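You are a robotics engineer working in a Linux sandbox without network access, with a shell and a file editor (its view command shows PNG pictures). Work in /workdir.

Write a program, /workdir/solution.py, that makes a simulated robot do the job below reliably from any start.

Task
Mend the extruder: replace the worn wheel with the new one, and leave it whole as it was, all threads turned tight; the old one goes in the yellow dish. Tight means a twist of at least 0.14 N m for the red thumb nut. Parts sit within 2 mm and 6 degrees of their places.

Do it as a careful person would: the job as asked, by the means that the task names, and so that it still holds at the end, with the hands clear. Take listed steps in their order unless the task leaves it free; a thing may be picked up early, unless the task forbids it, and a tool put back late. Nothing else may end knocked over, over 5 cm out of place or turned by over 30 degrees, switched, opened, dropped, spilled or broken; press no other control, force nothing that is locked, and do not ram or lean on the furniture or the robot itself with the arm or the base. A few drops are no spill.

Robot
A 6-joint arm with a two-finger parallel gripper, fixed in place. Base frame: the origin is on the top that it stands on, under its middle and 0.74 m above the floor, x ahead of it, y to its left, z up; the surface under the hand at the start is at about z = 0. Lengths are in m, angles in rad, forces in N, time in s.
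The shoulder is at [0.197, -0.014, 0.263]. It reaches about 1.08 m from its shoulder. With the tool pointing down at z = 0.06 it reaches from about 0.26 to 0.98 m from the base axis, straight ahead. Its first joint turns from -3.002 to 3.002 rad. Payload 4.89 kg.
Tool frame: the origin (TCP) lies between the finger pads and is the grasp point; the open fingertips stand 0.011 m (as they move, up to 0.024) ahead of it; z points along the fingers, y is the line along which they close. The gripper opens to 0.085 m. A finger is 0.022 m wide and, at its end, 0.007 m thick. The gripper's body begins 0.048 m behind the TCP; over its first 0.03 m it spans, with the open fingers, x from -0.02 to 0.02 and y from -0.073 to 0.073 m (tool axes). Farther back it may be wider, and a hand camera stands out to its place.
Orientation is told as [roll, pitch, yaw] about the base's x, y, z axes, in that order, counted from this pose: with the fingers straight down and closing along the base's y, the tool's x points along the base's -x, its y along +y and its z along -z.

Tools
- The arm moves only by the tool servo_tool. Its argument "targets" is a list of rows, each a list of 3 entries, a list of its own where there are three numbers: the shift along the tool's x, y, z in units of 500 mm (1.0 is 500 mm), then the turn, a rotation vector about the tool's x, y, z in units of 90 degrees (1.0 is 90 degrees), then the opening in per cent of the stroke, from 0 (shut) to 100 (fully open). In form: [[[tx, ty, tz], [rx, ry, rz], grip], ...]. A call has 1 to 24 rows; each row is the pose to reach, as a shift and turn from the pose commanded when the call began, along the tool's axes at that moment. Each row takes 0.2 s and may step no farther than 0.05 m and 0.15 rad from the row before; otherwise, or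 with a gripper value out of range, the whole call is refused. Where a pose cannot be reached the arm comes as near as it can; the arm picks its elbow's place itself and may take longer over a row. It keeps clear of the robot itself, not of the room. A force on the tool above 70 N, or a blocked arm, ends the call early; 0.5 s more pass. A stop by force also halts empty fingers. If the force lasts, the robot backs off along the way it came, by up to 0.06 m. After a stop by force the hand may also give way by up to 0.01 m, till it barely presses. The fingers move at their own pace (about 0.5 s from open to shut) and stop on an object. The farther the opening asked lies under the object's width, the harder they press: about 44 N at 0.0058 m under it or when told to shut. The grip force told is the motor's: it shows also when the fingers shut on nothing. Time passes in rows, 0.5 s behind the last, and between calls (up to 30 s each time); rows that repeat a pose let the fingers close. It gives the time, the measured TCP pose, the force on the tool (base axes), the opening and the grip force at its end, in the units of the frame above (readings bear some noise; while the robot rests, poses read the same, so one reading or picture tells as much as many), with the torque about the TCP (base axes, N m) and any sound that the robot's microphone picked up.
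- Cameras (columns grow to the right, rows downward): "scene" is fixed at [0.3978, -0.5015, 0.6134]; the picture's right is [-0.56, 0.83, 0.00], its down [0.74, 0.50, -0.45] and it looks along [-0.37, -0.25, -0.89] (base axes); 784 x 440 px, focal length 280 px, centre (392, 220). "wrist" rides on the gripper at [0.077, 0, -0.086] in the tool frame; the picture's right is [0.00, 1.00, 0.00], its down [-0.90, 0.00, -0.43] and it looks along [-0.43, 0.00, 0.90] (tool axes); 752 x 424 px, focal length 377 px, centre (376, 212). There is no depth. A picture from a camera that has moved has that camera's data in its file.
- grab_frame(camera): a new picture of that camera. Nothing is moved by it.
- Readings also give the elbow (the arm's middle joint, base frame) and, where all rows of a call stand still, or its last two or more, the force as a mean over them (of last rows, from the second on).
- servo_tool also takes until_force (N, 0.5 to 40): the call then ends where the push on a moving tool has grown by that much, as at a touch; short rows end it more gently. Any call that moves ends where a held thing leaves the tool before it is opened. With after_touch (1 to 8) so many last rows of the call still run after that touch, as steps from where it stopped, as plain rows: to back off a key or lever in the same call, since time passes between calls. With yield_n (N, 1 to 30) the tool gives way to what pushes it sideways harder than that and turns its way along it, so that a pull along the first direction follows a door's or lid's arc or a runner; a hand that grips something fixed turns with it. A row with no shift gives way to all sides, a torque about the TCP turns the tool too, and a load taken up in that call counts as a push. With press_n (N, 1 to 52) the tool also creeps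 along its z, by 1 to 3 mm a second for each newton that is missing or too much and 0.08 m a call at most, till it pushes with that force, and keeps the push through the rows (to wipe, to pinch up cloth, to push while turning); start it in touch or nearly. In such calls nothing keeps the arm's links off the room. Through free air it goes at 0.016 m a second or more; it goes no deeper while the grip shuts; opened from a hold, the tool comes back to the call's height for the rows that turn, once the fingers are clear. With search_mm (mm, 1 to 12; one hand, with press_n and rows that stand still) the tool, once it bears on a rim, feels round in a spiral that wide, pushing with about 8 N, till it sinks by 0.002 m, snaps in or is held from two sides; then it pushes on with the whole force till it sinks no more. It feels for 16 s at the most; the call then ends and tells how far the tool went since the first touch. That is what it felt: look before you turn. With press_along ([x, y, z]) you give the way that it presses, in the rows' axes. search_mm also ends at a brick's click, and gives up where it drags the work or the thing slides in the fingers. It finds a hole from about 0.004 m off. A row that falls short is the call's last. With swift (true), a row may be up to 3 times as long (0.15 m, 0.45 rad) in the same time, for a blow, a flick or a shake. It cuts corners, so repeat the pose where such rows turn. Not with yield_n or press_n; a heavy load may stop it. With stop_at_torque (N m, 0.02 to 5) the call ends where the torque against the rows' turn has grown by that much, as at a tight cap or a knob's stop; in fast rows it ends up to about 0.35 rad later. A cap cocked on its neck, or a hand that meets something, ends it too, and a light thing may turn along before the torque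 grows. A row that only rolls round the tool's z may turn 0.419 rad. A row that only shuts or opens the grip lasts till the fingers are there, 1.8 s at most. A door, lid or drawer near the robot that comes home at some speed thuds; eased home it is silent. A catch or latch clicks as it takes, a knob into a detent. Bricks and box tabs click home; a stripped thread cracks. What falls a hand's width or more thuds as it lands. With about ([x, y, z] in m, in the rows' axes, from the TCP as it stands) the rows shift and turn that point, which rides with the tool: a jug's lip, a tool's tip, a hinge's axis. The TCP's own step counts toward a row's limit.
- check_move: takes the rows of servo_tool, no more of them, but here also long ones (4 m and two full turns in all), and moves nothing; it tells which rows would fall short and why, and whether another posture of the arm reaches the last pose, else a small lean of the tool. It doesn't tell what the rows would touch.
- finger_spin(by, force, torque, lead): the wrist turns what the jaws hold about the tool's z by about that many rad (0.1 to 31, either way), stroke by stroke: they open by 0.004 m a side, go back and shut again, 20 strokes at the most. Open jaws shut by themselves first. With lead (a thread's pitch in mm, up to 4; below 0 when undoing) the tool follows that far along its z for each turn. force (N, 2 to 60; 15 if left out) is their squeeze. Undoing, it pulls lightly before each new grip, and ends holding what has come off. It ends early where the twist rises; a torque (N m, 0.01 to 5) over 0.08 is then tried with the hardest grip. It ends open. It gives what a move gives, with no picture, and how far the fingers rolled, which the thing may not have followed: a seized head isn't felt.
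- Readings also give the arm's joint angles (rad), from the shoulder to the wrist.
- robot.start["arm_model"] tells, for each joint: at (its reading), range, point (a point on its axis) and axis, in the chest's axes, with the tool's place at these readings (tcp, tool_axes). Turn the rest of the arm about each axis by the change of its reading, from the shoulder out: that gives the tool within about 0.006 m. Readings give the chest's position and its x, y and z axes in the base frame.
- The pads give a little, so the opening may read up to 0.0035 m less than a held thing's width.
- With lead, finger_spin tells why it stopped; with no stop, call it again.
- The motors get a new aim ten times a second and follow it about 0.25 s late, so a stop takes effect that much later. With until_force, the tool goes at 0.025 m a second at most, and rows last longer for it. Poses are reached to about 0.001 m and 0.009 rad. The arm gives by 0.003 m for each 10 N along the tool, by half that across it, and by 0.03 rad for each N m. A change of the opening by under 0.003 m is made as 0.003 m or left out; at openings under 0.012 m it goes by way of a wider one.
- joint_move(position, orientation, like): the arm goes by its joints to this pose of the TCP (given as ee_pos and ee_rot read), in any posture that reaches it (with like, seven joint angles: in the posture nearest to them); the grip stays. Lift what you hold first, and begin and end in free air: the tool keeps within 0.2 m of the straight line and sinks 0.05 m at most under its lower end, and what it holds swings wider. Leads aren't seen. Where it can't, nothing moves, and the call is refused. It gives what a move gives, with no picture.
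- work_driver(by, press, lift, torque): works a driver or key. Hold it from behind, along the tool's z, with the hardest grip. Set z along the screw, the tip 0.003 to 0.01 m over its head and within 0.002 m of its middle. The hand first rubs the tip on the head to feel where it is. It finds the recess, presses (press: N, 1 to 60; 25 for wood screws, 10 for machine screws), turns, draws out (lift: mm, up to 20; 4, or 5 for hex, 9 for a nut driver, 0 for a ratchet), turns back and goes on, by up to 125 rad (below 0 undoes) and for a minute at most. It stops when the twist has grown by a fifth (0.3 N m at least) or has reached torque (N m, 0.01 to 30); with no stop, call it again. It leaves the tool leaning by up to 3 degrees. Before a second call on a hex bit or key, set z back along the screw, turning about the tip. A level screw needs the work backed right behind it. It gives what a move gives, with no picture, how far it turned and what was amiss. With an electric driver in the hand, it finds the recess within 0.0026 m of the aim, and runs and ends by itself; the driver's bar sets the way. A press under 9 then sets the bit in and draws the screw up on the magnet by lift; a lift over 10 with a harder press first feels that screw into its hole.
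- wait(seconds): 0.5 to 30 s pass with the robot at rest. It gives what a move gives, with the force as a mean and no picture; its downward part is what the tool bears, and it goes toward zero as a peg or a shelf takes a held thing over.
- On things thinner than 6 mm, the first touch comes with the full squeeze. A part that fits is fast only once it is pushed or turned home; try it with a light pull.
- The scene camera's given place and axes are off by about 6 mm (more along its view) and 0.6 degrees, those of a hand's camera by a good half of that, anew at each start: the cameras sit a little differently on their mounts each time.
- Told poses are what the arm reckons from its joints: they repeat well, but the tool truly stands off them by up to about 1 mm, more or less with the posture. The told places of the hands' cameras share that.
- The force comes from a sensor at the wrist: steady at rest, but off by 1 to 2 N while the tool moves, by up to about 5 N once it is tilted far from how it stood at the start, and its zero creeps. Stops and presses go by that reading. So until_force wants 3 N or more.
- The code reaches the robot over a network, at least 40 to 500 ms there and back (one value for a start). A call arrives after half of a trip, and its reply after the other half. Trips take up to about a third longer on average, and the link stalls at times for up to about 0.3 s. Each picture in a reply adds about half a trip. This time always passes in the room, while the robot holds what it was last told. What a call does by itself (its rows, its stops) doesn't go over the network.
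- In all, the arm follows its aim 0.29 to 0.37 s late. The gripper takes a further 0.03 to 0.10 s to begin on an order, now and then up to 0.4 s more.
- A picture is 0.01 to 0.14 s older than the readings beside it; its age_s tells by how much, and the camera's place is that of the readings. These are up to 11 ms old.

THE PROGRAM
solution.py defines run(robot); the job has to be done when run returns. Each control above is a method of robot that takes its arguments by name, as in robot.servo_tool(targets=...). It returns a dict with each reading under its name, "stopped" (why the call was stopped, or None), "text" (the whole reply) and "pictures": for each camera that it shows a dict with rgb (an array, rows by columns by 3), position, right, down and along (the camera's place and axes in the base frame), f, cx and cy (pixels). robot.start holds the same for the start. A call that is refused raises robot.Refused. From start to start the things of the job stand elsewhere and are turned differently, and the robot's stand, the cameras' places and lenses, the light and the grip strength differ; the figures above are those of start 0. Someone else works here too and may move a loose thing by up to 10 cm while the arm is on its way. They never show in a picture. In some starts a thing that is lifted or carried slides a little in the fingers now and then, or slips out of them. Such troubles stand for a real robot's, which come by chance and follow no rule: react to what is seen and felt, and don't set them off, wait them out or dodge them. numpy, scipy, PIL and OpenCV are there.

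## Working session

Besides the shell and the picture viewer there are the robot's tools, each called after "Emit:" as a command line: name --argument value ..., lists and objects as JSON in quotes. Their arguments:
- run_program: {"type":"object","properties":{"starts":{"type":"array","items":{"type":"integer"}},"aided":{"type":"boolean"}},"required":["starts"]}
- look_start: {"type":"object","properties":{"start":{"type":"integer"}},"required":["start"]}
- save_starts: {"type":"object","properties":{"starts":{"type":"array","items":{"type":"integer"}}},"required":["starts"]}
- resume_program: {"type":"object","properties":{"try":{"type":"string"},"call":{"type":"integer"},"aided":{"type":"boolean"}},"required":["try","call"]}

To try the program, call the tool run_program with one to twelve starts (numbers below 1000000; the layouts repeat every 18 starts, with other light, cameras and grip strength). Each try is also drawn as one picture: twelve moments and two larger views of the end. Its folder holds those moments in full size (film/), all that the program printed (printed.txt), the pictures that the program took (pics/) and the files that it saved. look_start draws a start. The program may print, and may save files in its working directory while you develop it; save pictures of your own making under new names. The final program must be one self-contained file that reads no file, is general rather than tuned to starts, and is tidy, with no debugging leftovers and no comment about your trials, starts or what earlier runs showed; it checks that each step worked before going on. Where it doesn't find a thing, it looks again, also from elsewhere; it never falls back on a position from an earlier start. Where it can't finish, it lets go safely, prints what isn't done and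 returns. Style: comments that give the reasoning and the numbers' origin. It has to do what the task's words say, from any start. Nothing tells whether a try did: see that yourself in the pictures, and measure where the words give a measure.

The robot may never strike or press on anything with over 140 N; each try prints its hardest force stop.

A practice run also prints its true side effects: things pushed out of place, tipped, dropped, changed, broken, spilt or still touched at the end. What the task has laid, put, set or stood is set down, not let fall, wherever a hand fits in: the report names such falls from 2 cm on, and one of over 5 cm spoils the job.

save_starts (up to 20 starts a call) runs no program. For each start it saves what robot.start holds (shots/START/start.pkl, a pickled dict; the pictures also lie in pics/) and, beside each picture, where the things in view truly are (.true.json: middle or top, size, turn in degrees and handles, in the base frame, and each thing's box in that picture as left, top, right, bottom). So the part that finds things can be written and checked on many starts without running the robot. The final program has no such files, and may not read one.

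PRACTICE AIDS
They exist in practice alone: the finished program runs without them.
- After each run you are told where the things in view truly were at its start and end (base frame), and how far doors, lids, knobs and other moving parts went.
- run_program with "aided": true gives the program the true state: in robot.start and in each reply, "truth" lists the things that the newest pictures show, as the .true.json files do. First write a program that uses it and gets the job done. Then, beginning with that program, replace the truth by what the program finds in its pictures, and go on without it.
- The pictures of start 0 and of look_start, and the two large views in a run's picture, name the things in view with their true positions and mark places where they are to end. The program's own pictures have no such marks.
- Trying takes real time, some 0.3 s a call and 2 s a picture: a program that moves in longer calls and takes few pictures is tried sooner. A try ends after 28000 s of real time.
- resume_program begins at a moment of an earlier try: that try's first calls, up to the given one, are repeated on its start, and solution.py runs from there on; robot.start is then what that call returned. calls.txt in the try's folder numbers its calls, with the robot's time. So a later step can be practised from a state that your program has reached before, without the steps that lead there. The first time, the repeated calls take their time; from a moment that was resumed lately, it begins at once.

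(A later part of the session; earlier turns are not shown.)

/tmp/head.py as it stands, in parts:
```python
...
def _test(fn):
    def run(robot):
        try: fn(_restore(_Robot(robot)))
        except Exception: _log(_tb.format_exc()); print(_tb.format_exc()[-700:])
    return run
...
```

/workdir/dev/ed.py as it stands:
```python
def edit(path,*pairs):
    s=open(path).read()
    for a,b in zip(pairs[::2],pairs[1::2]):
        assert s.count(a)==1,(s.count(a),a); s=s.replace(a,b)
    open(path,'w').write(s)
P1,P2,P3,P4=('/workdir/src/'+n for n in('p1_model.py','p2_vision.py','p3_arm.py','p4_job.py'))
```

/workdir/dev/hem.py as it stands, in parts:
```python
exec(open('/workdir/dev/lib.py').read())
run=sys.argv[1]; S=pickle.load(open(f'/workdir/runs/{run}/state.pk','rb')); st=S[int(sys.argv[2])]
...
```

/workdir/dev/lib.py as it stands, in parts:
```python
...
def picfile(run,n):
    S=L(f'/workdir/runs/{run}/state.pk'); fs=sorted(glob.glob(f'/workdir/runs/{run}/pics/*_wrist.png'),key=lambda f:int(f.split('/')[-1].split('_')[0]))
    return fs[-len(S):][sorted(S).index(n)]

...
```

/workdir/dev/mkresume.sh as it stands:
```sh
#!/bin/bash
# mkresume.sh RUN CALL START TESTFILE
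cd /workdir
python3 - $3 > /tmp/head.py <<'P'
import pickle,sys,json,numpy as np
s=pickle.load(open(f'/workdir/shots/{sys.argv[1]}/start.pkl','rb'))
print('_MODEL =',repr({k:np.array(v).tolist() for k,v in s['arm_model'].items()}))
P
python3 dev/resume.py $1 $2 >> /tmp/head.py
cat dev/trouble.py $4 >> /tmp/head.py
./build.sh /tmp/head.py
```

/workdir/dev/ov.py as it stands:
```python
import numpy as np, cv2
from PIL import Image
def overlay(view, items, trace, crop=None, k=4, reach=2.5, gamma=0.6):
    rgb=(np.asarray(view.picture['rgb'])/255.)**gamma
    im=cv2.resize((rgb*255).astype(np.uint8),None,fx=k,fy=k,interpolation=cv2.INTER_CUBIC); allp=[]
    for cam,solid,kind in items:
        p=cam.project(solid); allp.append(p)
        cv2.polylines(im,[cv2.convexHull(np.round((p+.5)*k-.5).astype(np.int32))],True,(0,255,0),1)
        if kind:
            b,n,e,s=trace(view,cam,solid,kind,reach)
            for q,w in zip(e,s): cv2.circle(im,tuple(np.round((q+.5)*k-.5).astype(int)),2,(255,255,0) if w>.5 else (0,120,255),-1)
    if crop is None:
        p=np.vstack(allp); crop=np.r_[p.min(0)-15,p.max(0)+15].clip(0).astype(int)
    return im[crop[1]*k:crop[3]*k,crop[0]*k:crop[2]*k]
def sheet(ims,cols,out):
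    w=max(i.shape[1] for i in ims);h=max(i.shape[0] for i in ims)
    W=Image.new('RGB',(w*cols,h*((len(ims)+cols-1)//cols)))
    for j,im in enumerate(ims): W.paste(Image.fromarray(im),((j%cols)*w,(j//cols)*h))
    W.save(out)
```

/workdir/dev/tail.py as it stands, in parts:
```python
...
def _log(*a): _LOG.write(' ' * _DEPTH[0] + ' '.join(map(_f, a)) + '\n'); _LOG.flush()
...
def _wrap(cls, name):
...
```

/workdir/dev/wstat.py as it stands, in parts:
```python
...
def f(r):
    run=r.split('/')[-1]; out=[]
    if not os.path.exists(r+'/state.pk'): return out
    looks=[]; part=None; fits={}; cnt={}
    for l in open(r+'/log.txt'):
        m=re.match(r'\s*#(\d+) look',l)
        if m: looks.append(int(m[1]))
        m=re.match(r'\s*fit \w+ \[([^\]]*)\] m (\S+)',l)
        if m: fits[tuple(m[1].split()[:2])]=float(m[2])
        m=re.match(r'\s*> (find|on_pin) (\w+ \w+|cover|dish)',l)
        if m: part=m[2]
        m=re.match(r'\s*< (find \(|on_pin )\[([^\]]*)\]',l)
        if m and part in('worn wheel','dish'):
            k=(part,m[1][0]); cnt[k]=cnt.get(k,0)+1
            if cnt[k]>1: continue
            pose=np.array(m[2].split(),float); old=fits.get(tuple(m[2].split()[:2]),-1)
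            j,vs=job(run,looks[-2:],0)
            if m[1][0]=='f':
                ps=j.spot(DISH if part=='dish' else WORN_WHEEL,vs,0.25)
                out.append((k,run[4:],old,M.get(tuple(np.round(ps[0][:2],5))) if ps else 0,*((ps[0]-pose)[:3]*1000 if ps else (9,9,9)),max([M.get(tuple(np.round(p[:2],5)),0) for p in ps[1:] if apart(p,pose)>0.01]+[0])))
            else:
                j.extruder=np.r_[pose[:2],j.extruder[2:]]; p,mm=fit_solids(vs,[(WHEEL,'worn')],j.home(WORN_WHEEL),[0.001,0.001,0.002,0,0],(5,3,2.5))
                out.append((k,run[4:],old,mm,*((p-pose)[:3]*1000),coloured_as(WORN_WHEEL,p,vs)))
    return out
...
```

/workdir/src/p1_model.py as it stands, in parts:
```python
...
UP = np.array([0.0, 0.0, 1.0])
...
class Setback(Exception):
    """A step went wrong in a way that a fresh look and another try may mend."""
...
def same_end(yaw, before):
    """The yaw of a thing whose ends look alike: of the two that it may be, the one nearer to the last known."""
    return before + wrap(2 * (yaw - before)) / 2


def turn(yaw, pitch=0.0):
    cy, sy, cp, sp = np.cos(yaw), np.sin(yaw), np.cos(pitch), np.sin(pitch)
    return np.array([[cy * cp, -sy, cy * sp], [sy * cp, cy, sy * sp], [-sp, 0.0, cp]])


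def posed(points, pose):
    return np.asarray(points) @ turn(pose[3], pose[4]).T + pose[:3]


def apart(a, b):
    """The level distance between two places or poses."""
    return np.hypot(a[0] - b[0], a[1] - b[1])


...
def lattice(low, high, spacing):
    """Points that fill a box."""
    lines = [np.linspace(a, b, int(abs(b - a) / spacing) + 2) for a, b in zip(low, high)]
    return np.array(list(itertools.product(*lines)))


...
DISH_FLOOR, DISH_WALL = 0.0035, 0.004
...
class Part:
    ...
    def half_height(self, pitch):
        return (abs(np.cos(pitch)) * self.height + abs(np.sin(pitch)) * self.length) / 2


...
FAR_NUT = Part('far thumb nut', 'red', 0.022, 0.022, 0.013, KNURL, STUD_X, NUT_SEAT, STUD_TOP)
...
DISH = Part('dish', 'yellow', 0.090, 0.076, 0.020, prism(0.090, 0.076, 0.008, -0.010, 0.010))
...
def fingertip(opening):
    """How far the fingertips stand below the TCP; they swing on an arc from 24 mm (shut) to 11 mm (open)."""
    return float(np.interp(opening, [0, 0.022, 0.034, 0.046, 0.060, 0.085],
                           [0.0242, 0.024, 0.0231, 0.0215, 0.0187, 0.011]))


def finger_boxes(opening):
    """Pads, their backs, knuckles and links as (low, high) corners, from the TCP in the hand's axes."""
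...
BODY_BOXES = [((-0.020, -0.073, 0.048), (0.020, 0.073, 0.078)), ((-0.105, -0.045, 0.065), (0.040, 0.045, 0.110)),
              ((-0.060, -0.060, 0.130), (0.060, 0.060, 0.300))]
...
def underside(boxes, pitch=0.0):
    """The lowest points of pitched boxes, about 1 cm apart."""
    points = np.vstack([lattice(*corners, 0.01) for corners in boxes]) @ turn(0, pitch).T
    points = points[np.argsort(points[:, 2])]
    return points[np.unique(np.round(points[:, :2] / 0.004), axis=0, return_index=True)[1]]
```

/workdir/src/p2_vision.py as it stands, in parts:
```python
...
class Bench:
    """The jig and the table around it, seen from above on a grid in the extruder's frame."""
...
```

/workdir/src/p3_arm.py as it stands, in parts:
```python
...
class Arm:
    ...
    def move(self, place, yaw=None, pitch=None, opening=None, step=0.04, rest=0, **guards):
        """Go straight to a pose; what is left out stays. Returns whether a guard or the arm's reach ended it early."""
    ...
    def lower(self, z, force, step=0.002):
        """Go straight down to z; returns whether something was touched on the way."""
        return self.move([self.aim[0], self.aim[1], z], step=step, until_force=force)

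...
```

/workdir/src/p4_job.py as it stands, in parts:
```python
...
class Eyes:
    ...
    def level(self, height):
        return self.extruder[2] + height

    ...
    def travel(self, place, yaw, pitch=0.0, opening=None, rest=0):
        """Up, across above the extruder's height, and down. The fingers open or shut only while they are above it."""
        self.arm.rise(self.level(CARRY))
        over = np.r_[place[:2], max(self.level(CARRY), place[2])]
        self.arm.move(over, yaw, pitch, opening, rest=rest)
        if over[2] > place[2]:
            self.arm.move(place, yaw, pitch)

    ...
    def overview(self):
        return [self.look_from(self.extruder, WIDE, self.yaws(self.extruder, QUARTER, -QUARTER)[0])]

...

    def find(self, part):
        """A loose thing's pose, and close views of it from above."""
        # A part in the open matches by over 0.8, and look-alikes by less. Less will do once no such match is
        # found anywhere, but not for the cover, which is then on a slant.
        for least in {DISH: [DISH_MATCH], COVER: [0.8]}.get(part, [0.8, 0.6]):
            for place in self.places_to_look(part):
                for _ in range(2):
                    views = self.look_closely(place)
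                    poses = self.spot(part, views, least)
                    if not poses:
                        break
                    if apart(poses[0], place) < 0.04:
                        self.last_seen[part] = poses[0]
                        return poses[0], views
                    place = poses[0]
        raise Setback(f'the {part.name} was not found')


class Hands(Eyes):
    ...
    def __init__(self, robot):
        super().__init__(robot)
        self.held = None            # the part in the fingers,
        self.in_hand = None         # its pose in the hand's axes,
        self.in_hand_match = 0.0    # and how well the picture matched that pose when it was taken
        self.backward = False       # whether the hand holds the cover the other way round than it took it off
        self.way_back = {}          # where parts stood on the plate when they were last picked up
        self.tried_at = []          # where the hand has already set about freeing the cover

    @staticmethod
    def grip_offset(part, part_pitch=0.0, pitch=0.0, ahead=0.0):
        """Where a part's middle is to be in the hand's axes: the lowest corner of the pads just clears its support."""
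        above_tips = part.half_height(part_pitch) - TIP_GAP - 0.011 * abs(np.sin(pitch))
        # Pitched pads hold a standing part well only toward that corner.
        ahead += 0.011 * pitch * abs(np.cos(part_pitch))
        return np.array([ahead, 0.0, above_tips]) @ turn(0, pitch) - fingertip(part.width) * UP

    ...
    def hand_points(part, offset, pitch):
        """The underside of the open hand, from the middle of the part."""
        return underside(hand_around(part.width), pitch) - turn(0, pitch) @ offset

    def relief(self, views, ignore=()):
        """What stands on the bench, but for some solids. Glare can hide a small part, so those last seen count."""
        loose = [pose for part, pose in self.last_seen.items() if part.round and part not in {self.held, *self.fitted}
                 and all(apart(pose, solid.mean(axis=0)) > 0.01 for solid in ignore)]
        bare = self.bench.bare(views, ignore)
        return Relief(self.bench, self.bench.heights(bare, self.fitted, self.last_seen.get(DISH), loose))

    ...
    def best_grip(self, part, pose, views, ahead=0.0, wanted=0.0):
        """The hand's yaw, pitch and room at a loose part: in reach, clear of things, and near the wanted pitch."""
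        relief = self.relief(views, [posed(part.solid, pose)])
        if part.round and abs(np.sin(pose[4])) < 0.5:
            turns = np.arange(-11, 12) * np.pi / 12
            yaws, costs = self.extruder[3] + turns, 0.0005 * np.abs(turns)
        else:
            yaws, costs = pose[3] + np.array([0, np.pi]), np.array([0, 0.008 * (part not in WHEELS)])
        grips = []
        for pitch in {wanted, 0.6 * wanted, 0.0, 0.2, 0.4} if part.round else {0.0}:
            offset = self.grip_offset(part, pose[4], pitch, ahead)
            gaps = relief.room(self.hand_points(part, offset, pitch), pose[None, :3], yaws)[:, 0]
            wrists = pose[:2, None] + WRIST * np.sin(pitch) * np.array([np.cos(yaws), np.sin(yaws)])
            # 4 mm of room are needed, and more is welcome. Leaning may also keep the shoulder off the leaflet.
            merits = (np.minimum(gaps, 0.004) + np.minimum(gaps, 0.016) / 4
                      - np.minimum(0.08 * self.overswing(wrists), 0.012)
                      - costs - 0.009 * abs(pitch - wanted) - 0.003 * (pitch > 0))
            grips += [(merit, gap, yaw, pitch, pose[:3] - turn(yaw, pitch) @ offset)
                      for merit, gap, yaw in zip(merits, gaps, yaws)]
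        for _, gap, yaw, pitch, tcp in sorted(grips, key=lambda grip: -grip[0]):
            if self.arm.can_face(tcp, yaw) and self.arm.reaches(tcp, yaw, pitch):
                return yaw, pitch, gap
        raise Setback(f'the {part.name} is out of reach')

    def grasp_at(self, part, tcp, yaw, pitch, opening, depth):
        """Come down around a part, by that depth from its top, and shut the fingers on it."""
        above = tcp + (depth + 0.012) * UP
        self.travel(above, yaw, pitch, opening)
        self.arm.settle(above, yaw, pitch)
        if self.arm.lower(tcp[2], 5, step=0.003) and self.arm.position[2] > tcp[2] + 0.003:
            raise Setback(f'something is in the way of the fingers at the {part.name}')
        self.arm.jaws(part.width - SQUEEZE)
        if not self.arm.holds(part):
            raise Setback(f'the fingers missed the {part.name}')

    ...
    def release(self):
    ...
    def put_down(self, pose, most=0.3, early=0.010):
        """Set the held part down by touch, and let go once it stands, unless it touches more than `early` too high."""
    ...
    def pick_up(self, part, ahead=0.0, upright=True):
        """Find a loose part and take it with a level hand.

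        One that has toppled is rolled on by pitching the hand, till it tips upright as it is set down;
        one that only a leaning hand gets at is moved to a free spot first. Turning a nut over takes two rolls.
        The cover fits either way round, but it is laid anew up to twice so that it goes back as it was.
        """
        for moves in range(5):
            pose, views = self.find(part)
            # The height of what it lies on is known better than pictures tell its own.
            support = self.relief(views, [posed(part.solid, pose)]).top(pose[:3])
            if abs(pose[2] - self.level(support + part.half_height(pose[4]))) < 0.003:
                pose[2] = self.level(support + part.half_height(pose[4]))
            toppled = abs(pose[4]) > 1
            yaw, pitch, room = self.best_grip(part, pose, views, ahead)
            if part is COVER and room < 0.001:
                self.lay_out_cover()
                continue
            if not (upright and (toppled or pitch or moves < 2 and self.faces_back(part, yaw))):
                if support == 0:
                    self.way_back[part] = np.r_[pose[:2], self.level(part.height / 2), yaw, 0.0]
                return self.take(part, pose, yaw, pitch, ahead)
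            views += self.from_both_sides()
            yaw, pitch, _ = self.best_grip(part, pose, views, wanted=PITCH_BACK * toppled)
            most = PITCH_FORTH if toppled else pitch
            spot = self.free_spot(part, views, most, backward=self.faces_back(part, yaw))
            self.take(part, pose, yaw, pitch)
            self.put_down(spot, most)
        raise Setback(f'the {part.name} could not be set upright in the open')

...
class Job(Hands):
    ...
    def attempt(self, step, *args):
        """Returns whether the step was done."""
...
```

View /workdir/dev/t68.png

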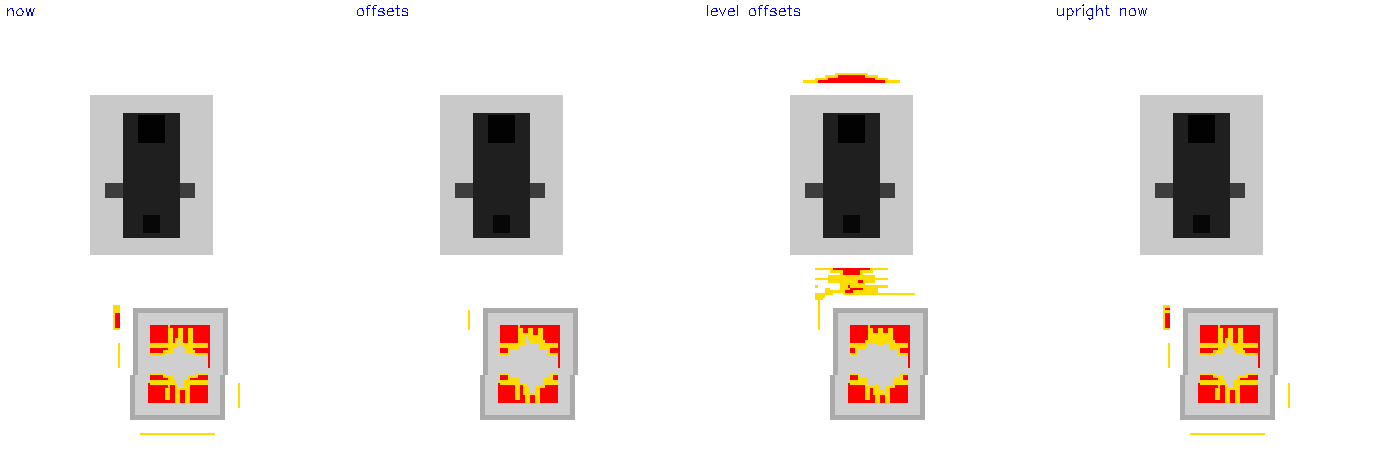

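```bash
cd /workdir && python3 - <<'E'
import sys; sys.path.insert(0,'dev')
from ed import *
edit(P4,
"""        self.tried_at = []          # where the hand has already set about freeing the cover
""",
"""        self.tried_at = []          # where the hand has already set about freeing the cover
        self.blocked_at = None      # where the open fingers last landed on something
""",
"""            raise Setback(f'something is in the way of the fingers at the {part.name}')
""",
"""            self.blocked_at = tcp
            raise Setback(f'something is in the way of the fingers at the {part.name}')
""",
"""    def find(self, part):
        \"\"\"As the eyes find it;""",
"""    def drag_out(self, part, pose, relief):
        \"\"\"Draw a small part that is hemmed in to a more open place near by, under the shut fingertips.\"\"\"
        ways = np.array([length * turn(angle)[:, 0] for length in (0.015, 0.025) for angle in np.arange(16) * np.pi / 8])
        yaws = np.array(self.yaws(pose, *np.arange(-5, 7) * np.pi / 6))
        room = relief.room(self.hand_points(part, self.grip_offset(part, pose[4]), 0.0), pose[:3] + ways, yaws)
        lanes = relief.gaps(pose[:3] + np.multiply.outer([0.5, 1], ways)).min(axis=0) - part.width / 2
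        way = ways[np.argmax(np.minimum(room.max(axis=0), 0.02) + 2 * np.minimum(lanes, 0))]
        # The tips may stand up to 6 mm off the part's middle, to keep off a wall that is higher than it.
        spots = pose[:3] + lattice((-0.004, -0.004, 0), (0.004, 0.004, 0), 0.005)[::2]
        spots[:, 2] += part.half_height(pose[4]) + fingertip(0)
        hand = underside(finger_boxes(0) + BODY_BOXES)
        gaps = np.minimum(relief.room(hand, spots, yaws), relief.room(hand, spots + way, yaws))
        k, i = np.unravel_index(np.argmax(np.minimum(gaps, 0.004) - apart(spots.T, pose) / 4), gaps.shape)
        self.travel(spots[i] + 0.015 * UP, yaws[k], opening=0.0)
        if self.arm.lower(spots[i, 2] - 0.004, 3, step=0.001):
            self.arm.move(self.arm.aim + way, step=0.002, press_n=4)
        self.release()

    def find(self, part):
        \"\"\"As the eyes find it;""",
"""            support = self.relief(views, [posed(part.solid, pose)]).top(pose[:3])
""",
"""            relief = self.relief(views, [posed(part.solid, pose)])
            support = relief.top(pose[:3])
""",
"""            toppled = abs(pose[4]) > 1
""",
"""            blocked_at, self.blocked_at = self.blocked_at, None
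            if part.round and blocked_at is not None and apart(pose, blocked_at) < 0.015:
                self.drag_out(part, pose, relief)
                continue
            toppled = abs(pose[4]) > 1
""")
E
cat > /tmp/test_n.py <<'E'
_wrap(Job, 'drag_out')
def _to_corner(job, part, sx, sy):
    dish = job.find(DISH)[0]
    job.pick_up(part)
    spot = posed([sx * 0.022, 0, 0], dish)
    job.put_down(np.r_[spot[:2], job.level(DISH_FLOOR + part.height / 2), same_end(dish[3], job.extruder[3] + 0.1), 0], early=np.inf)
    pose, views = job.find(part)
    top = pose[:3] + (part.half_height(pose[4]) + fingertip(0)) * UP + posed([-sx * 0.002, -sy * 0.003, 0], np.r_[0, 0, 0, dish[3], 0])
    job.travel(top + 0.015 * UP, same_end(dish[3], job.extruder[3] + 0.1), opening=0.0)
    job.arm.lower(top[2] - 0.004, 3, step=0.001)
    job.arm.move(job.arm.aim + turn(dish[3]) @ [sx * 0.007, sy * 0.022, 0], step=0.002, press_n=4)
    job.release(); job.overview()
def _t(job):
    job.last_seen[FAR_NUT] = np.r_[0.52, 0.22, job.level(0), 0, 0]
    job.attempt(_repark, job, FAR_NUT)
    _log('TEST corner')
    job.attempt(_to_corner, job, FAR_NUT, 1, 1)
    _log('TEST fetch')
    job.attempt(_repark, job, FAR_NUT)
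    job.overview()
run = _test(_t)
E
dev/mkresume.sh 058_start235 213 19 /tmp/test_n.py
```

```text
1742 solution.py
```

Emit:
resume_program --try "055_start235" --call 246 --aided true

```text
start 235: the program ran to its end; ended at 1677 s after 300 calls; force stops 0; side effects: none; picture: runs/060_start235/film.png
truly, at the start (base frame, m): new wheel middle [0.322, 0.127, 0.017], turned 165.0 degrees; extruder cover middle [0.453, 0.17, 0.087], turned 45.0 degrees; red thumb nut middle [0.426, 0.143, 0.098], turned 45.0 degrees; red thumb nut middle [0.479, 0.197, 0.098], turned 45.0 degrees; feed scrap top [0.541, 0.294, 0.013], turned 45.0 degrees; extruder middle [0.453, 0.17, 0.056], turned 45.0 degrees; repair jig plate middle [0.442, 0.18, 0.01], turned 45.0 degrees
truly, at the end (base frame, m): extruder cover middle [0.453, 0.171, 0.088], turned 46.0 degrees; red thumb nut middle [0.426, 0.143, 0.098], turned 47.0 degrees; red thumb nut middle [0.319, 0.163, 0.016], turned -68.0 degrees; worn wheel middle [0.541, 0.295, 0.021], turned 44.0 degrees; feed scrap top [0.54, 0.294, 0.013], turned 44.0 degrees; extruder middle [0.453, 0.17, 0.056], turned 46.0 degrees; repair jig plate middle [0.442, 0.18, 0.01], turned 45.0 degrees; yellow dish middle [0.54, 0.294, 0.02], turned 44.0 degrees; extruder leaflet middle [0.202, 0.334, 0.133], turned 41.0 degrees
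Setback: something is in the way of the fingers at the far thumb nut.
Setback: something is in the way of the fingers at the far thumb nut.
Setback: the fingers missed the far thumb nut.
Setback: a part slipped out of the fingers.
Setback: something is in the way of the fingers at the far thumb nut.
Setback: something is in the way of the fingers at the far thumb nut.
Setback: something is in the way of the fingers at the far thumb nut.
Setback: something is in the way of the fingers at the far thumb nut.
```

```bash
cd /workdir && cat > dev/nutlog.py <<'E'
import sys,re
last=None
for l in open(f'/workdir/runs/{sys.argv[1]}/log.txt'):
    l=l.rstrip()
    if ' look ' in l:
        m=[x for x in l.split(' look ')[1].split('; ') if any(k in x for k in sys.argv[2].split(',')) and '0.098]' not in x]
        m='; '.join(m)
        if m and m!=last: print('     TRUE',m); last=m
    elif re.search(r'TEST|drag_out|press_n|< best_grip|<! grasp_at|> take |> put_down|< find|Error|Traceback|^<!',l): print(l[:230])
E
R=$(ls runs | grep _start235 | tail -1); echo $R; python3 dev/nutlog.py $R nut,dish,'n wheel'
```

```text
060_start235
     TRUE umb nut [0.548, 0.232, 0.016] y160.0 t180; n wheel [0.541, 0.294, 0.021] y45.0 t0; ow dish [0.541, 0.294, 0.02] y45.0 t0
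 < find ([0.5491 0.2314 0.0178 0.7884 -3.1416], (V8, V11))
 < best_grip (1.5738, 0.0000, -0.0060)
 < best_grip (2.3592, -0.4500, -0.0020)
 > take far thumb nut [0.5491 0.2314 0.0165 0.7884 -3.1416] 2.3592 -0.4500
   <! grasp_at Setback('something is in the way of the fingers at the far thumb nut')
<! pick_up Setback('something is in the way of the fingers at the far thumb nut')
 < find ([0.5494 0.2318 0.0182 0.7884 -3.1416], (V25, V28))
 > drag_out far thumb nut [0.5494 0.2318 0.0165 0.7884 -3.1416] <<run_path>.Relief object at 0x7f906f548290>
  #32 servo {'press_n': 4} t 1103.5000 (0.5783, 0.2277, 0.0451) (0.0000, -0.0020, -0.7820) F (-0.5000, 0.3000, -0.2000) T (-0.0400, -0.1000, -0.0100) w 0.0000
     TRUE umb nut [0.566, 0.232, 0.019] y91.0 t90; n wheel [0.541, 0.294, 0.021] y45.0 t0; ow dish [0.541, 0.294, 0.02] y45.0 t0
 < find ([0.5669 0.2324 0.0205 0.0219 -1.5708], (V35, V37))
 < best_grip (0.0219, 0.2000, -0.0057)
 < best_grip (0.0219, 0.2000, -0.0057)
 > take far thumb nut [0.5669 0.2324 0.0210 0.0219 -1.5708] 0.0219 0.2000
   <! grasp_at Setback('something is in the way of the fingers at the far thumb nut')
<! pick_up Setback('something is in the way of the fingers at the far thumb nut')
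     TRUE umb nut [0.566, 0.232, 0.019] y91.0 t90; n wheel [0.54, 0.295, 0.021] y44.0 t0; ow dish [0.54, 0.295, 0.02] y44.0 t0
 < find ([0.5671 0.2327 0.0203 0.0145 -1.5708], (V51, V53))
 > drag_out far thumb nut [0.5671 0.2327 0.0210 0.0145 -1.5708] <<run_path>.Relief object at 0x7f908018ea80>
  #57 servo {'press_n': 4} t 1161.9000 (0.5922, 0.2326, 0.0517) (0.0000, -0.0020, -1.8290) F (-0.5000, 0.2000, -0.2000) T (-0.0300, -0.0800, 0.0100) w 0.0000
     TRUE umb nut [0.58, 0.234, 0.016] y27.0 t0; n wheel [0.54, 0.295, 0.021] y44.0 t0; ow dish [0.54, 0.295, 0.02] y44.0 t0
 < find ([0.5813 0.2335 0.0171 0.7884 0.0000], (V60, V62))
 < best_grip (-0.5206, 0.0000, 0.0160)
 > take far thumb nut [0.5813 0.2335 0.0165 0.7884 0.0000] -0.5206 0.0000 0.0000
     TRUE umb nut [0.581, 0.235, 0.016] y29.0 t0; n wheel [0.54, 0.295, 0.021] y44.0 t0; ow dish [0.54, 0.295, 0.02] y44.0 t0
     TRUE umb nut [0.453, 0.17, 0.289] y-166.0 t0; n wheel [0.54, 0.295, 0.021] y44.0 t0; ow dish [0.54, 0.295, 0.02] y44.0 t0
> put_down [0.3192 0.1622 0.0165 0.7884 0.0000]
     TRUE umb nut [0.319, 0.163, 0.046] y104.0 t0; n wheel [0.54, 0.295, 0.021] y44.0 t0; ow dish [0.54, 0.295, 0.02] y44.0 t0
TEST corner
     TRUE umb nut [0.319, 0.163, 0.016] y111.0 t0; n wheel [0.54, 0.295, 0.021] y44.0 t0; ow dish [0.54, 0.295, 0.02] y44.0 t0
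< find ([0.5413 0.2947 0.0200 0.7684 0.0000], (V82, V84))
 < find ([0.3200 0.1628 0.0166 0.7884 0.0000], (V86, V88))
 < best_grip (0.7884, 0.0000, 0.0272)
 > take far thumb nut [0.3200 0.1628 0.0165 0.7884 0.0000] 0.7884 0.0000 0.0000
   <! grasp_at Setback('the fingers missed the far thumb nut')
<! pick_up Setback('the fingers missed the far thumb nut')
     TRUE umb nut [0.277, 0.103, 0.016] y108.0 t0; n wheel [0.54, 0.295, 0.021] y44.0 t0; ow dish [0.54, 0.295, 0.02] y44.0 t0
< find ([0.5412 0.2953 0.0200 0.7671 0.0000], (V97, V99))
 < find ([0.2777 0.1028 0.0167 0.7884 0.0000], (V105, V107))
 < best_grip (0.7884, 0.2000, 0.0394)
 < best_grip (0.7884, 0.2000, 0.0405)
 > take far thumb nut [0.2777 0.1028 0.0165 0.7884 0.0000] 0.7884 0.2000
     TRUE umb nut [0.277, 0.103, 0.016] y115.0 t0; n wheel [0.54, 0.295, 0.021] y44.0 t0; ow dish [0.54, 0.295, 0.02] y44.0 t0
 > put_down [0.3192 0.1622 0.0165 0.7884 0.0000] 0.2000
     TRUE umb nut [0.318, 0.162, 0.046] y115.0 t0; n wheel [0.54, 0.295, 0.021] y44.0 t0; ow dish [0.54, 0.295, 0.02] y44.0 t0
     TRUE umb nut [0.319, 0.162, 0.016] y115.0 t0; n wheel [0.54, 0.295, 0.021] y44.0 t0; ow dish [0.54, 0.295, 0.02] y44.0 t0
 < find ([0.3196 0.1615 0.0172 0.7884 0.0000], (V131, V133))
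 < best_grip (0.7884, 0.0000, 0.0260)
 > take far thumb nut [0.3196 0.1615 0.0165 0.7884 0.0000] 0.7884 0.0000 0.0000
     TRUE umb nut [0.319, 0.162, 0.016] y114.0 t1; n wheel [0.54, 0.295, 0.021] y44.0 t0; ow dish [0.54, 0.295, 0.02] y44.0 t0
> put_down [0.5571 0.3106 0.0200 0.7671 0.0000]
<! put_down Setback('a part slipped out of the fingers')
     TRUE umb nut [0.377, 0.197, 0.016] y113.0 t0; n wheel [0.54, 0.295, 0.021] y44.0 t0; ow dish [0.54, 0.295, 0.02] y44.0 t0
< find ([0.5415 0.2948 0.0200 0.7717 0.0000], (V144, V146))
 < find ([0.3777 0.1972 0.0171 0.7884 0.0000], (V152, V154))
 < best_grip (-0.7824, 0.0000, 0.0140)
 > take far thumb nut [0.3777 0.1972 0.0165 0.7884 0.0000] -0.7824 0.0000 0.0000
     TRUE umb nut [0.377, 0.197, 0.016] y113.0 t1; n wheel [0.54, 0.295, 0.021] y44.0 t0; ow dish [0.54, 0.295, 0.02] y44.0 t0
> put_down [0.5573 0.3101 0.0200 0.7717 0.0000]
     TRUE umb nut [0.557, 0.311, 0.05] y-158.0 t0; n wheel [0.54, 0.295, 0.021] y44.0 t0; ow dish [0.54, 0.295, 0.02] y44.0 t0
     TRUE umb nut [0.556, 0.31, 0.02] y-158.0 t0; n wheel [0.54, 0.295, 0.021] y44.0 t0; ow dish [0.54, 0.295, 0.02] y44.0 t0
< find ([0.5575 0.3103 0.0206 0.7884 0.0000], (V171, V173))
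#177 servo {'press_n': 4} t 1405.9000 (0.5487, 0.3267, 0.0505) (-0.0040, -0.0050, 0.7730) F (0.7000, -2.6000, 4.7000) T (0.0300, -0.0500, 0.0300) w 0.0000
     TRUE umb nut [0.546, 0.33, 0.02] y-158.0 t0; n wheel [0.54, 0.296, 0.021] y45.0 t0; ow dish [0.54, 0.295, 0.02] y44.0 t0
TEST fetch
 < find ([0.5468 0.3305 0.0209 0.7884 0.0000], (V182, V184))
 < best_grip (-0.5206, 0.0000, -0.0045)
 > take far thumb nut [0.5468 0.3305 0.0200 0.7884 0.0000] -0.5206 0.0000 0.0000
   <! grasp_at Setback('something is in the way of the fingers at the far thumb nut')
<! pick_up Setback('something is in the way of the fingers at the far thumb nut')
 < find ([0.5467 0.3306 0.0219 0.7884 0.0000], (V193, V195))
 > drag_out far thumb nut [0.5467 0.3306 0.0200 0.7884 0.0000] <<run_path>.Relief object at 0x7f906f4cc830>
  #199 servo {'press_n': 4} t 1451.3000 (0.5524, 0.3176, 0.0505) (0.0000, 0.0000, 0.7900) F (-0.9000, 1.1000, 2.5000) T (0.0100, -0.0200, -0.0100) w 0.0000
     TRUE umb nut [0.551, 0.317, 0.02] y-158.0 t0; n wheel [0.54, 0.296, 0.021] y44.0 t0; ow dish [0.54, 0.295, 0.02] y44.0 t0
 < find ([0.5523 0.3166 0.0218 0.7884 0.0000], (V202, V204))
 < best_grip (0.7884, 0.0000, -0.0040)
 > take far thumb nut [0.5523 0.3166 0.0200 0.7884 0.0000] 0.7884 0.0000 0.0000
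   <! grasp_at Setback('something is in the way of the fingers at the far thumb nut')
<! pick_up Setback('something is in the way of the fingers at the far thumb nut')
 < find ([0.5523 0.3169 0.0211 0.7884 0.0000], (V222, V225))
 > drag_out far thumb nut [0.5523 0.3169 0.0200 0.7884 0.0000] <<run_path>.Relief object at 0x7f906f88a430>
  #230 servo {'press_n': 4} t 1526.3000 (0.5629, 0.3113, 0.0504) (0.0000, 0.0020, 0.7920) F (-1.8000, 1.0000, 4.6000) T (0.0600, 0.0200, -0.0100) w 0.0000
     TRUE umb nut [0.562, 0.306, 0.02] y-158.0 t0; n wheel [0.54, 0.295, 0.021] y44.0 t0; ow dish [0.54, 0.295, 0.02] y44.0 t0
 < find ([0.5628 0.3062 0.0212 0.7884 0.0000], (V233, V235))
 < best_grip (0.7884, 0.2000, 0.0020)
 < best_grip (0.7884, 0.2000, 0.0020)
 > take far thumb nut [0.5628 0.3062 0.0200 0.7884 0.0000] 0.7884 0.2000
   <! grasp_at Setback('something is in the way of the fingers at the far thumb nut')
<! pick_up Setback('something is in the way of the fingers at the far thumb nut')
 < find ([0.5631 0.3062 0.0221 0.7884 0.0000], (V250, V252))
 > drag_out far thumb nut [0.5631 0.3062 0.0200 0.7884 0.0000] <<run_path>.Relief object at 0x7f906f4cc600>
  #256 servo {'press_n': 4} t 1584.8000 (0.5721, 0.2932, 0.0504) (0.0020, -0.0020, 0.7910) F (-1.4000, 1.5000, 5.2000) T (0.0500, 0.0600, -0.0200) w 0.0000
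     TRUE umb nut [0.566, 0.293, 0.02] y-158.0 t0; n wheel [0.541, 0.295, 0.021] y44.0 t0; ow dish [0.54, 0.294, 0.02] y44.0 t0
 < find ([0.5676 0.2928 0.0222 0.7884 0.0000], (V259, V261))
 < best_grip (0.5266, 0.0000, -0.0020)
 > take far thumb nut [0.5676 0.2928 0.0200 0.7884 0.0000] 0.5266 0.0000 0.0000
   <! grasp_at Setback('something is in the way of the fingers at the far thumb nut')
<! pick_up Setback('something is in the way of the fingers at the far thumb nut')
 < find ([0.5674 0.2927 0.0219 0.7884 0.0000], (V269, V271))
 > drag_out far thumb nut [0.5674 0.2927 0.0200 0.7884 0.0000] <<run_path>.Relief object at 0x7f906f4cc670>
  #275 servo {'press_n': 4} t 1624.2000 (0.5574, 0.2775, 0.0504) (0.0020, 0.0000, -0.7820) F (0.6000, 0.7000, 2.2000) T (0.0500, -0.0900, -0.0200) w 0.0000
     TRUE umb nut [0.555, 0.282, 0.02] y-158.0 t0; n wheel [0.541, 0.295, 0.021] y44.0 t0; ow dish [0.54, 0.294, 0.02] y44.0 t0
 < find ([0.5565 0.2819 0.0214 0.7884 0.0000], (V278, V280))
 < best_grip (-0.7824, 0.0000, 0.0020)
 > take far thumb nut [0.5565 0.2819 0.0200 0.7884 0.0000] -0.7824 0.0000 0.0000
     TRUE umb nut [0.556, 0.283, 0.02] y-158.0 t0; n wheel [0.541, 0.295, 0.021] y44.0 t0; ow dish [0.54, 0.294, 0.02] y44.0 t0
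     TRUE umb nut [0.453, 0.17, 0.289] y22.0 t1; n wheel [0.541, 0.295, 0.021] y44.0 t0; ow dish [0.54, 0.294, 0.02] y44.0 t0
> put_down [0.3192 0.1622 0.0165 0.7884 0.0000]
     TRUE umb nut [0.319, 0.163, 0.046] y-68.0 t1; n wheel [0.541, 0.295, 0.021] y44.0 t0; ow dish [0.54, 0.294, 0.02] y44.0 t0
     TRUE umb nut [0.319, 0.163, 0.016] y-68.0 t0; n wheel [0.541, 0.295, 0.021] y44.0 t0; ow dish [0.54, 0.294, 0.02] y44.0 t0
```

```bash
cd /workdir && python3 - <<'E'
import sys; sys.path.insert(0,'dev')
from ed import *
s=open(P4).read()
a=s.index("    def drag_out(self"); b=s.index("    def find(self, part):\n        \"\"\"As the eyes")
edit(P4,s[a:b],'''    def drag_out(self, part, pose, relief):
        """Draw a small part that is hemmed in to a more open place near by, under the shut fingertips."""
        def shifts(most, count):
            line = np.linspace(-most, most, count)
            return np.array(list(itertools.product(line, line, [0.0])))

        ways, yaws = shifts(0.03, 21), np.array(self.yaws(pose, *np.arange(-11, 12) * np.pi / 12))
        room = relief.room(self.hand_points(part, self.grip_offset(part, pose[4]), 0.0), pose[:3] + ways, yaws)
        # On its way the part may graze a wall, by as much as the relief's grain, but not go through it.
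        lanes = relief.gaps(pose[:3] + np.multiply.outer([0.5, 0.75, 1], ways)).min(axis=0) - part.width / 2
        merits = np.minimum(room.max(axis=0), 0.016) + 2 * np.minimum(lanes + Bench.CELL, 0)
        way = ways[np.argmax(merits - 0.02 * np.linalg.norm(ways, axis=1))]
        # The tips may stand a little off the part's middle, to keep off a wall that is higher than it.
        spots = pose[:3] + shifts(0.004, 3) + (part.half_height(pose[4]) + fingertip(0)) * UP
        hand = underside(finger_boxes(0) + BODY_BOXES)
        gaps = np.minimum(relief.room(hand, spots, yaws), relief.room(hand, spots + way, yaws))
        k, i = np.unravel_index(np.argmax(np.minimum(gaps, 0.004) - apart(spots.T, pose) / 4), gaps.shape)
        self.travel(spots[i] + 0.015 * UP, yaws[k], opening=0.0)
        # The pads hold better on it than it does on the plate, so a light press takes it along.
        if self.arm.lower(spots[i, 2] - 0.004, 3, step=0.001):
            self.arm.move(self.arm.aim + way, step=0.002, press_n=4)
        self.release()

''')
s=open('/tmp/test_n.py').read()
s=s.replace("    job.overview()\nrun","    _log('TEST corner 2')\n    job.attempt(_to_corner, job, FAR_NUT, -1, -1)\n    _log('TEST fetch')\n    job.attempt(job.put_on, FAR_NUT); job.attempt(job.check_dish); job.attempt(job.stand_clear)\nrun")
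open('/tmp/test_n.py','w').write(s)
E
dev/mkresume.sh 058_start235 213 19 /tmp/test_n.py
```

```text
1750 solution.py
```

Emit:
resume_program --try "055_start235" --call 246 --aided true

```text
start 235: the program ran to its end; ended at 6081 s after 1965 calls; force stops 0; side effects: none; picture: runs/061_start235/film.png
truly, at the start (base frame, m): new wheel middle [0.322, 0.127, 0.017], turned 165.0 degrees; extruder cover middle [0.453, 0.17, 0.087], turned 45.0 degrees; red thumb nut middle [0.426, 0.143, 0.098], turned 45.0 degrees; red thumb nut middle [0.479, 0.197, 0.098], turned 45.0 degrees; feed scrap top [0.541, 0.294, 0.013], turned 45.0 degrees; extruder middle [0.453, 0.17, 0.056], turned 45.0 degrees; repair jig plate middle [0.442, 0.18, 0.01], turned 45.0 degrees
truly, at the end (base frame, m): extruder cover middle [0.453, 0.171, 0.088], turned 46.0 degrees; red thumb nut middle [0.426, 0.144, 0.098], turned 47.0 degrees; worn wheel middle [0.346, 0.134, 0.026], turned 113.0 degrees; feed scrap top [0.358, 0.155, 0.039], turned 133.0 degrees; extruder leaflet middle [0.202, 0.334, 0.133], turned 41.0 degrees; extruder middle [0.453, 0.171, 0.056], turned 45.0 degrees; yellow dish middle [0.355, 0.152, 0.044], turned 133.0 degrees; repair jig plate middle [0.442, 0.18, 0.01], turned 45.0 degrees
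Setback: something is in the way of the fingers at the far thumb nut.
Setback: something is in the way of the fingers at the far thumb nut.
Setback: something is in the way of the fingers at the far thumb nut.
Setback: something is in the way of the fingers at the far thumb nut.
Setback: the far thumb nut is upside down.
Setback: a part slipped out of the fingers.
Setback: a part slipped out of the fingers.
Setback: the far thumb nut was not found.
Setback: the far thumb nut was not found.
Setback: the far thumb nut was not found.
Setback: the far thumb nut was not found.
Setback: the far thumb nut was not found.
Setback: the far thumb nut was not found.
Setback: the far thumb nut was not found.
Setback: the dish was not found.
Setback: the dish was not found.
Setback: the dish was not found.
Setback: the dish was not found.
Setback: the dish was not found.
Setback: the dish was not found.
Setback: the dish was not found.
Setback: the dish was not found.
Setback: the far thumb nut was not found.
Setback: the far thumb nut was not found.
Setback: the far thumb nut was not found.
Setback: the far thumb nut was not found.
Setback: the far thumb nut was not found.
Setback: the far thumb nut was not found.
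Setback: the far thumb nut was not found.
Setback: the far thumb nut was not found.
Setback: the dish was not found.
Setback: the dish was not found.
Setback: the dish was not found.
Setback: the dish was not found.
Setback: the dish was not found.
Setback: the dish was not found.
Setback: the dish was not found.
Setback: the dish was not found.
```

```bash
cd /workdir && R=$(ls runs | grep _start235 | tail -1); echo $R; python3 dev/nutlog.py $R nut | grep -v "< find\|> take\|^<! pick\|0\.289\]\|0\.04[0-9]\] y\|press_n" | sed 's/<<run_path.*//; s/something is in the way of the fingers at the far thumb nut/BLOCKED/; s/far thumb nut //' | cut -c1-90
```

```text
061_start235
     TRUE umb nut [0.548, 0.232, 0.016] y160.0 t180
 < best_grip (1.5738, 0.0000, -0.0060)
   <! grasp_at Setback('BLOCKED')
 > drag_out [0.5491 0.2317 0.0165 0.7884 0.0000] 
     TRUE umb nut [0.548, 0.231, 0.016] y159.0 t180
 < best_grip (1.5738, 0.0000, -0.0060)
   <! grasp_at Setback('BLOCKED')
 > drag_out [0.5494 0.2311 0.0165 0.7884 0.0000] 
     TRUE umb nut [0.55, 0.231, 0.016] y155.0 t180
 < best_grip (1.5738, 0.0000, -0.0060)
   <! grasp_at Setback('BLOCKED')
 > drag_out [0.5510 0.2306 0.0165 0.7884 0.0000] 
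     TRUE umb nut [0.551, 0.23, 0.016] y155.0 t180
 < best_grip (1.5738, 0.0000, -0.0060)
   <! grasp_at Setback('BLOCKED')
     TRUE umb nut [0.624, 0.239, 0.016] y117.0 t180
 < best_grip (0.7884, 0.0000, 0.0260)
     TRUE umb nut [0.624, 0.239, 0.016] y113.0 t180
> put_down [0.6244 0.2389 0.0165 0.7884 0.0000]
     TRUE umb nut [0.623, 0.238, 0.016] y113.0 t180
 < best_grip (0.7884, 0.0000, 0.0260)
 < best_grip (1.0502, -0.4500, 0.0260)
     TRUE umb nut [0.624, 0.238, 0.016] y113.0 t180
 > put_down [0.5736 0.1913 0.0165 0.7884 0.0000] 0.8500
     TRUE umb nut [0.573, 0.192, 0.052] y124.0 t105
     TRUE umb nut [0.577, 0.192, 0.019] y133.0 t90
 < best_grip (0.7267, 0.0000, 0.0161)
 < best_grip (0.7267, 0.0000, 0.0161)
 > put_down [0.4461 0.2899 0.0165 0.7884 0.0000] 0.8500
     TRUE umb nut [0.445, 0.289, 0.051] y154.0 t41
     TRUE umb nut [0.449, 0.294, 0.016] y139.0 t0
 < best_grip (2.6210, 0.0000, 0.0179)
     TRUE umb nut [0.45, 0.295, 0.016] y138.0 t0
> put_down [0.3192 0.1622 0.0165 0.7884 0.0000]
<! put_down Setback('a part slipped out of the fingers')
     TRUE umb nut [0.318, 0.163, 0.016] y4.0 t0
 < best_grip (0.7884, 0.0000, 0.0279)
> put_down [0.3192 0.1622 0.0165 0.7884 0.0000]
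TEST corner
     TRUE umb nut [0.319, 0.163, 0.016] y5.0 t0
 < best_grip (0.7884, 0.0000, 0.0242)
     TRUE umb nut [0.32, 0.163, 0.016] y5.0 t0
> put_down [0.5580 0.3094 0.0200 0.7799 0.0000]
     TRUE umb nut [0.558, 0.31, 0.02] y5.0 t0
     TRUE umb nut [0.547, 0.33, 0.02] y5.0 t0
TEST fetch
 < best_grip (-0.7824, 0.0000, -0.0028)
     TRUE umb nut [0.546, 0.329, 0.02] y5.0 t0
> put_down [0.3263 0.1552 0.0165 0.7884 0.0000]
<! put_down Setback('a part slipped out of the fingers')
> put_down [0.3205 0.1625 0.0165 0.7884 0.0000]
     TRUE umb nut [0.322, 0.162, 0.026] y117.0 t46
TEST corner 2
<! find Setback('the dish was not found')
<! find Setback('the dish was not found')
<! find Setback('the dish was not found')
<! find Setback('the dish was not found')
<! find Setback('the dish was not found')
<! find Setback('the dish was not found')
<! find Setback('the dish was not found')
<! find Setback('the dish was not found')
TEST fetch
<! put_on Setback('the was not found')
<! put_on Setback('the was not found')
<! put_on Setback('the was not found')
<! put_on Setback('the was not found')
<! put_on Setback('the was not found')
<! put_on Setback('the was not found')
<! put_on Setback('the was not found')
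<! put_on Setback('the was not found')
<! check_dish Setback('the dish was not found')
<! check_dish Setback('the dish was not found')
<! check_dish Setback('the dish was not found')
<! check_dish Setback('the dish was not found')
<! check_dish Setback('the dish was not found')
<! check_dish Setback('the dish was not found')
<! check_dish Setback('the dish was not found')
<! check_dish Setback('the dish was not found')
```

```bash
cd /workdir; L=runs/061_start235/log.txt; n=$(grep -n "> drag_out" $L | head -1 | cut -d: -f1); sed -n "$n,$((n+6))p" $L | cut -c1-200; n=$(grep -n "TEST fetch" $L | head -1 | cut -d: -f1); sed -n "$n,$((n+48))p" $L | grep -v " fit \|spot" | sed 's/ look .*umb nut \(\[[^]]*\]\)[^;]*; \(n wheel[^;]*;\)\{0,1\}/ look nut \1/' | cut -c1-185 | tail -26
python3 - <<'E'
exec(open('/workdir/dev/lib.py').read())
import re
L_=open('/workdir/runs/061_start235/log.txt').read(); seg=L_[L_.index('TEST fetch'):L_.index('TEST corner 2')]
ns=[int(x) for x in re.findall(r'#(\d+) look',seg)]
from PIL import Image
ims=[np.array(Image.open(picfile('061_start235',n)).convert('RGB').resize((451,254))) for n in ns[:3]+ns[3:9:2]]
sheet(ims,3,'/workdir/dev/t69.png'); print(ns)
E
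```

```text
 > drag_out far thumb nut [0.5491 0.2317 0.0165 0.7884 0.0000] <<run_path>.Relief object at 0x7f79721bb750>
  #24 servo  t 1086.0000 (0.5534, 0.2280, 0.1466) (-0.0030, 0.0000, -0.7820) F (-0.8000, 0.1000, 0.0000) T (-0.0200, -0.1500, -0.0100) w 0.0000  
  #25 servo  t 1087.6000 (0.5532, 0.2277, 0.0617) (-0.0050, 0.0020, -0.7850) F (0.0000, -0.3000, 0.4000) T (0.0500, -0.0100, 0.0100) w 0.0000  
  #26 servo {'until_force': 3} t 1092.2000 (0.5536, 0.2278, 0.0465) (-0.0030, 0.0000, -0.7850) F (-0.2000, 0.3000, 0.4000) T (-0.0400, -0.0500, 0.0200) w 0.0000  STOP touch
  #27 servo {'press_n': 4} t 1095.9000 (0.5706, 0.2066, 0.0440) (0.0040, -0.0020, -0.7850) F (-0.6000, 0.1000, 0.3000) T (-0.0200, -0.1100, 0.0000) w 0.0000  
  #28 servo  t 1098.1000 (0.5712, 0.2067, 0.1470) (-0.0030, 0.0040, -0.7850) F (-0.7000, 0.0000, 0.0000) T (0.0100, -0.1100, 0.0000) w 0.0000  
 > find far thumb nut
    #262 servo {'until_force': 5} t 1621.8000 (0.5485, 0.3300, 0.0401) (-0.0020, -0.0030, -0.7820) F (-0.3000, -0.1000, -0.1000) T (0.0100, -0.0700, -0.0300) w 0.0343  
    #263 servo  t 1627.8000 (0.5485, 0.3299, 0.0403) (0.0000, -0.0030, -0.7800) F (0.0000, -0.5000, 0.1000) T (0.0400, -0.0600, -0.0300) w 0.0248  
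  #264 look nut [0.546, 0.329, 0.02] ow dish [0.539, 0.293, 0.02] y45.0 t0
   in_hand [-0.0001 -0.0009 -0.0203 0.0000 0.0000] 0.6203
#265 servo  t 1630.5000 (0.5479, 0.3297, 0.1466) (0.0000, -0.0030, -0.7820) F (-0.3000, -0.3000, -1.3000) T (0.0800, -0.0700, -0.0300) w 0.0248  
#266 servo  t 1635.8000 (0.4678, 0.1937, 0.2846) (0.0030, -0.0010, 1.8780) F (0.2000, 0.0000, -1.9000) T (-0.0300, 0.0000, -0.0400) w 0.0248  
#267 servo  t 1638.0000 (0.4543, 0.1691, 0.3098) (0.0020, 0.0000, 2.3540) F (-0.5000, -0.4000, -1.3000) T (0.0300, -0.0700, -0.0300) w 0.0248  
#268 look nut [0.455, 0.17, 0.289] ow dish [0.462, 0.207, 0.29] y-135.0 t1
> put_down [0.3263 0.1552 0.0165 0.7884 0.0000]
 #269 servo  t 1642.7000 (0.3252, 0.1560, 0.3098) (0.0040, -0.0020, 0.7870) F (-0.5000, -0.2000, -1.4000) T (0.0800, -0.0500, -0.0200) w 0.0248  
 #270 servo  t 1646.3000 (0.3258, 0.1564, 0.0662) (0.0050, -0.0020, 0.7910) F (-0.1000, -0.7000, -0.4000) T (0.1000, 0.0000, -0.0100) w 0.0231  
 > follow_slide
  #271 look nut [0.328, 0.157, 0.044] ow dish [0.36, 0.145, 0.057] y136.0 t45
 < follow_slide True
   in_hand [0.0007 -0.0013 -0.0213 0.0000 -0.4153] 0.8152
 #272 servo  t 1648.3000 (0.3271, 0.1575, 0.0648) (-0.0050, 0.1030, 0.7890) F (-0.6000, -0.6000, -1.2000) T (0.1000, -0.0700, 0.0000) w 0.0231  STOP stopped in row 2: the held thing lef
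<! put_down Setback('a part slipped out of the fingers')
> empty_hand far thumb nut
> put_down [0.3205 0.1625 0.0165 0.7884 0.0000]
 #273 servo  t 1650.9000 (0.3269, 0.1577, 0.1494) (0.0000, 0.1030, 0.7870) F (-0.6000, -0.2000, -1.3000) T (0.0500, -0.0700, -0.0200) w 0.0231  
 #274 servo  t 1652.3000 (0.3237, 0.1674, 0.1494) (0.0020, 0.3000, 0.7870) F (-0.4000, -0.4000, -0.9000) T (0.0700, -0.0400, -0.0100) w 0.0231  
 #275 servo  t 1654.3000 (0.3235, 0.1670, 0.0683) (0.0020, 0.2990, 0.7870) F (-0.3000, -0.5000, -1.0000) T (0.1100, -0.0100, -0.0100) w 0.0236  
 > follow_slide
  #276 look nut [0.321, 0.163, 0.045] ow dish [0.354, 0.152, 0.058] y135.0 t44
 < follow_slide True
   in_hand [0.0012 -0.0009 -0.0211 0.0000 -0.7636] 0.7835
[254, 257, 264, 268, 271, 276, 282, 284, 287, 290, 293, 296, 299, 302, 304, 307, 309, 312, 315, 318, 321, 324, 327, 330, 332, 335, 337, 340, 343, 346, 348, 351, 353, 356, 359, 362, 364, 366, 368, 370, 373, 376, 378, 381, 383, 386, 389, 392, 394, 397, 399, 402, 405, 408, 411, 414, 417, 420, 422, 425, 427, 430, 433, 436, 438, 441, 443, 446, 449, 452, 454, 457, 459, 462, 465, 468, 471, 474, 477, 480, 482, 485, 487, 490, 493, 496, 499, 502, 505, 508, 510, 512, 514, 516, 519, 522, 525, 528, 531, 534, 536, 539, 541, 544, 547, 550, 553, 556, 559, 562, 564, 566, 568, 570, 573, 576, 579, 582, 585, 588, 590, 592, 594, 596, 599, 602, 605, 608, 611, 614, 616, 618, 620, 622, 625, 628, 630, 632, 634, 637, 640, 643, 645, 647, 649, 651, 654, 657, 660, 663, 666, 669, 671, 673]
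```

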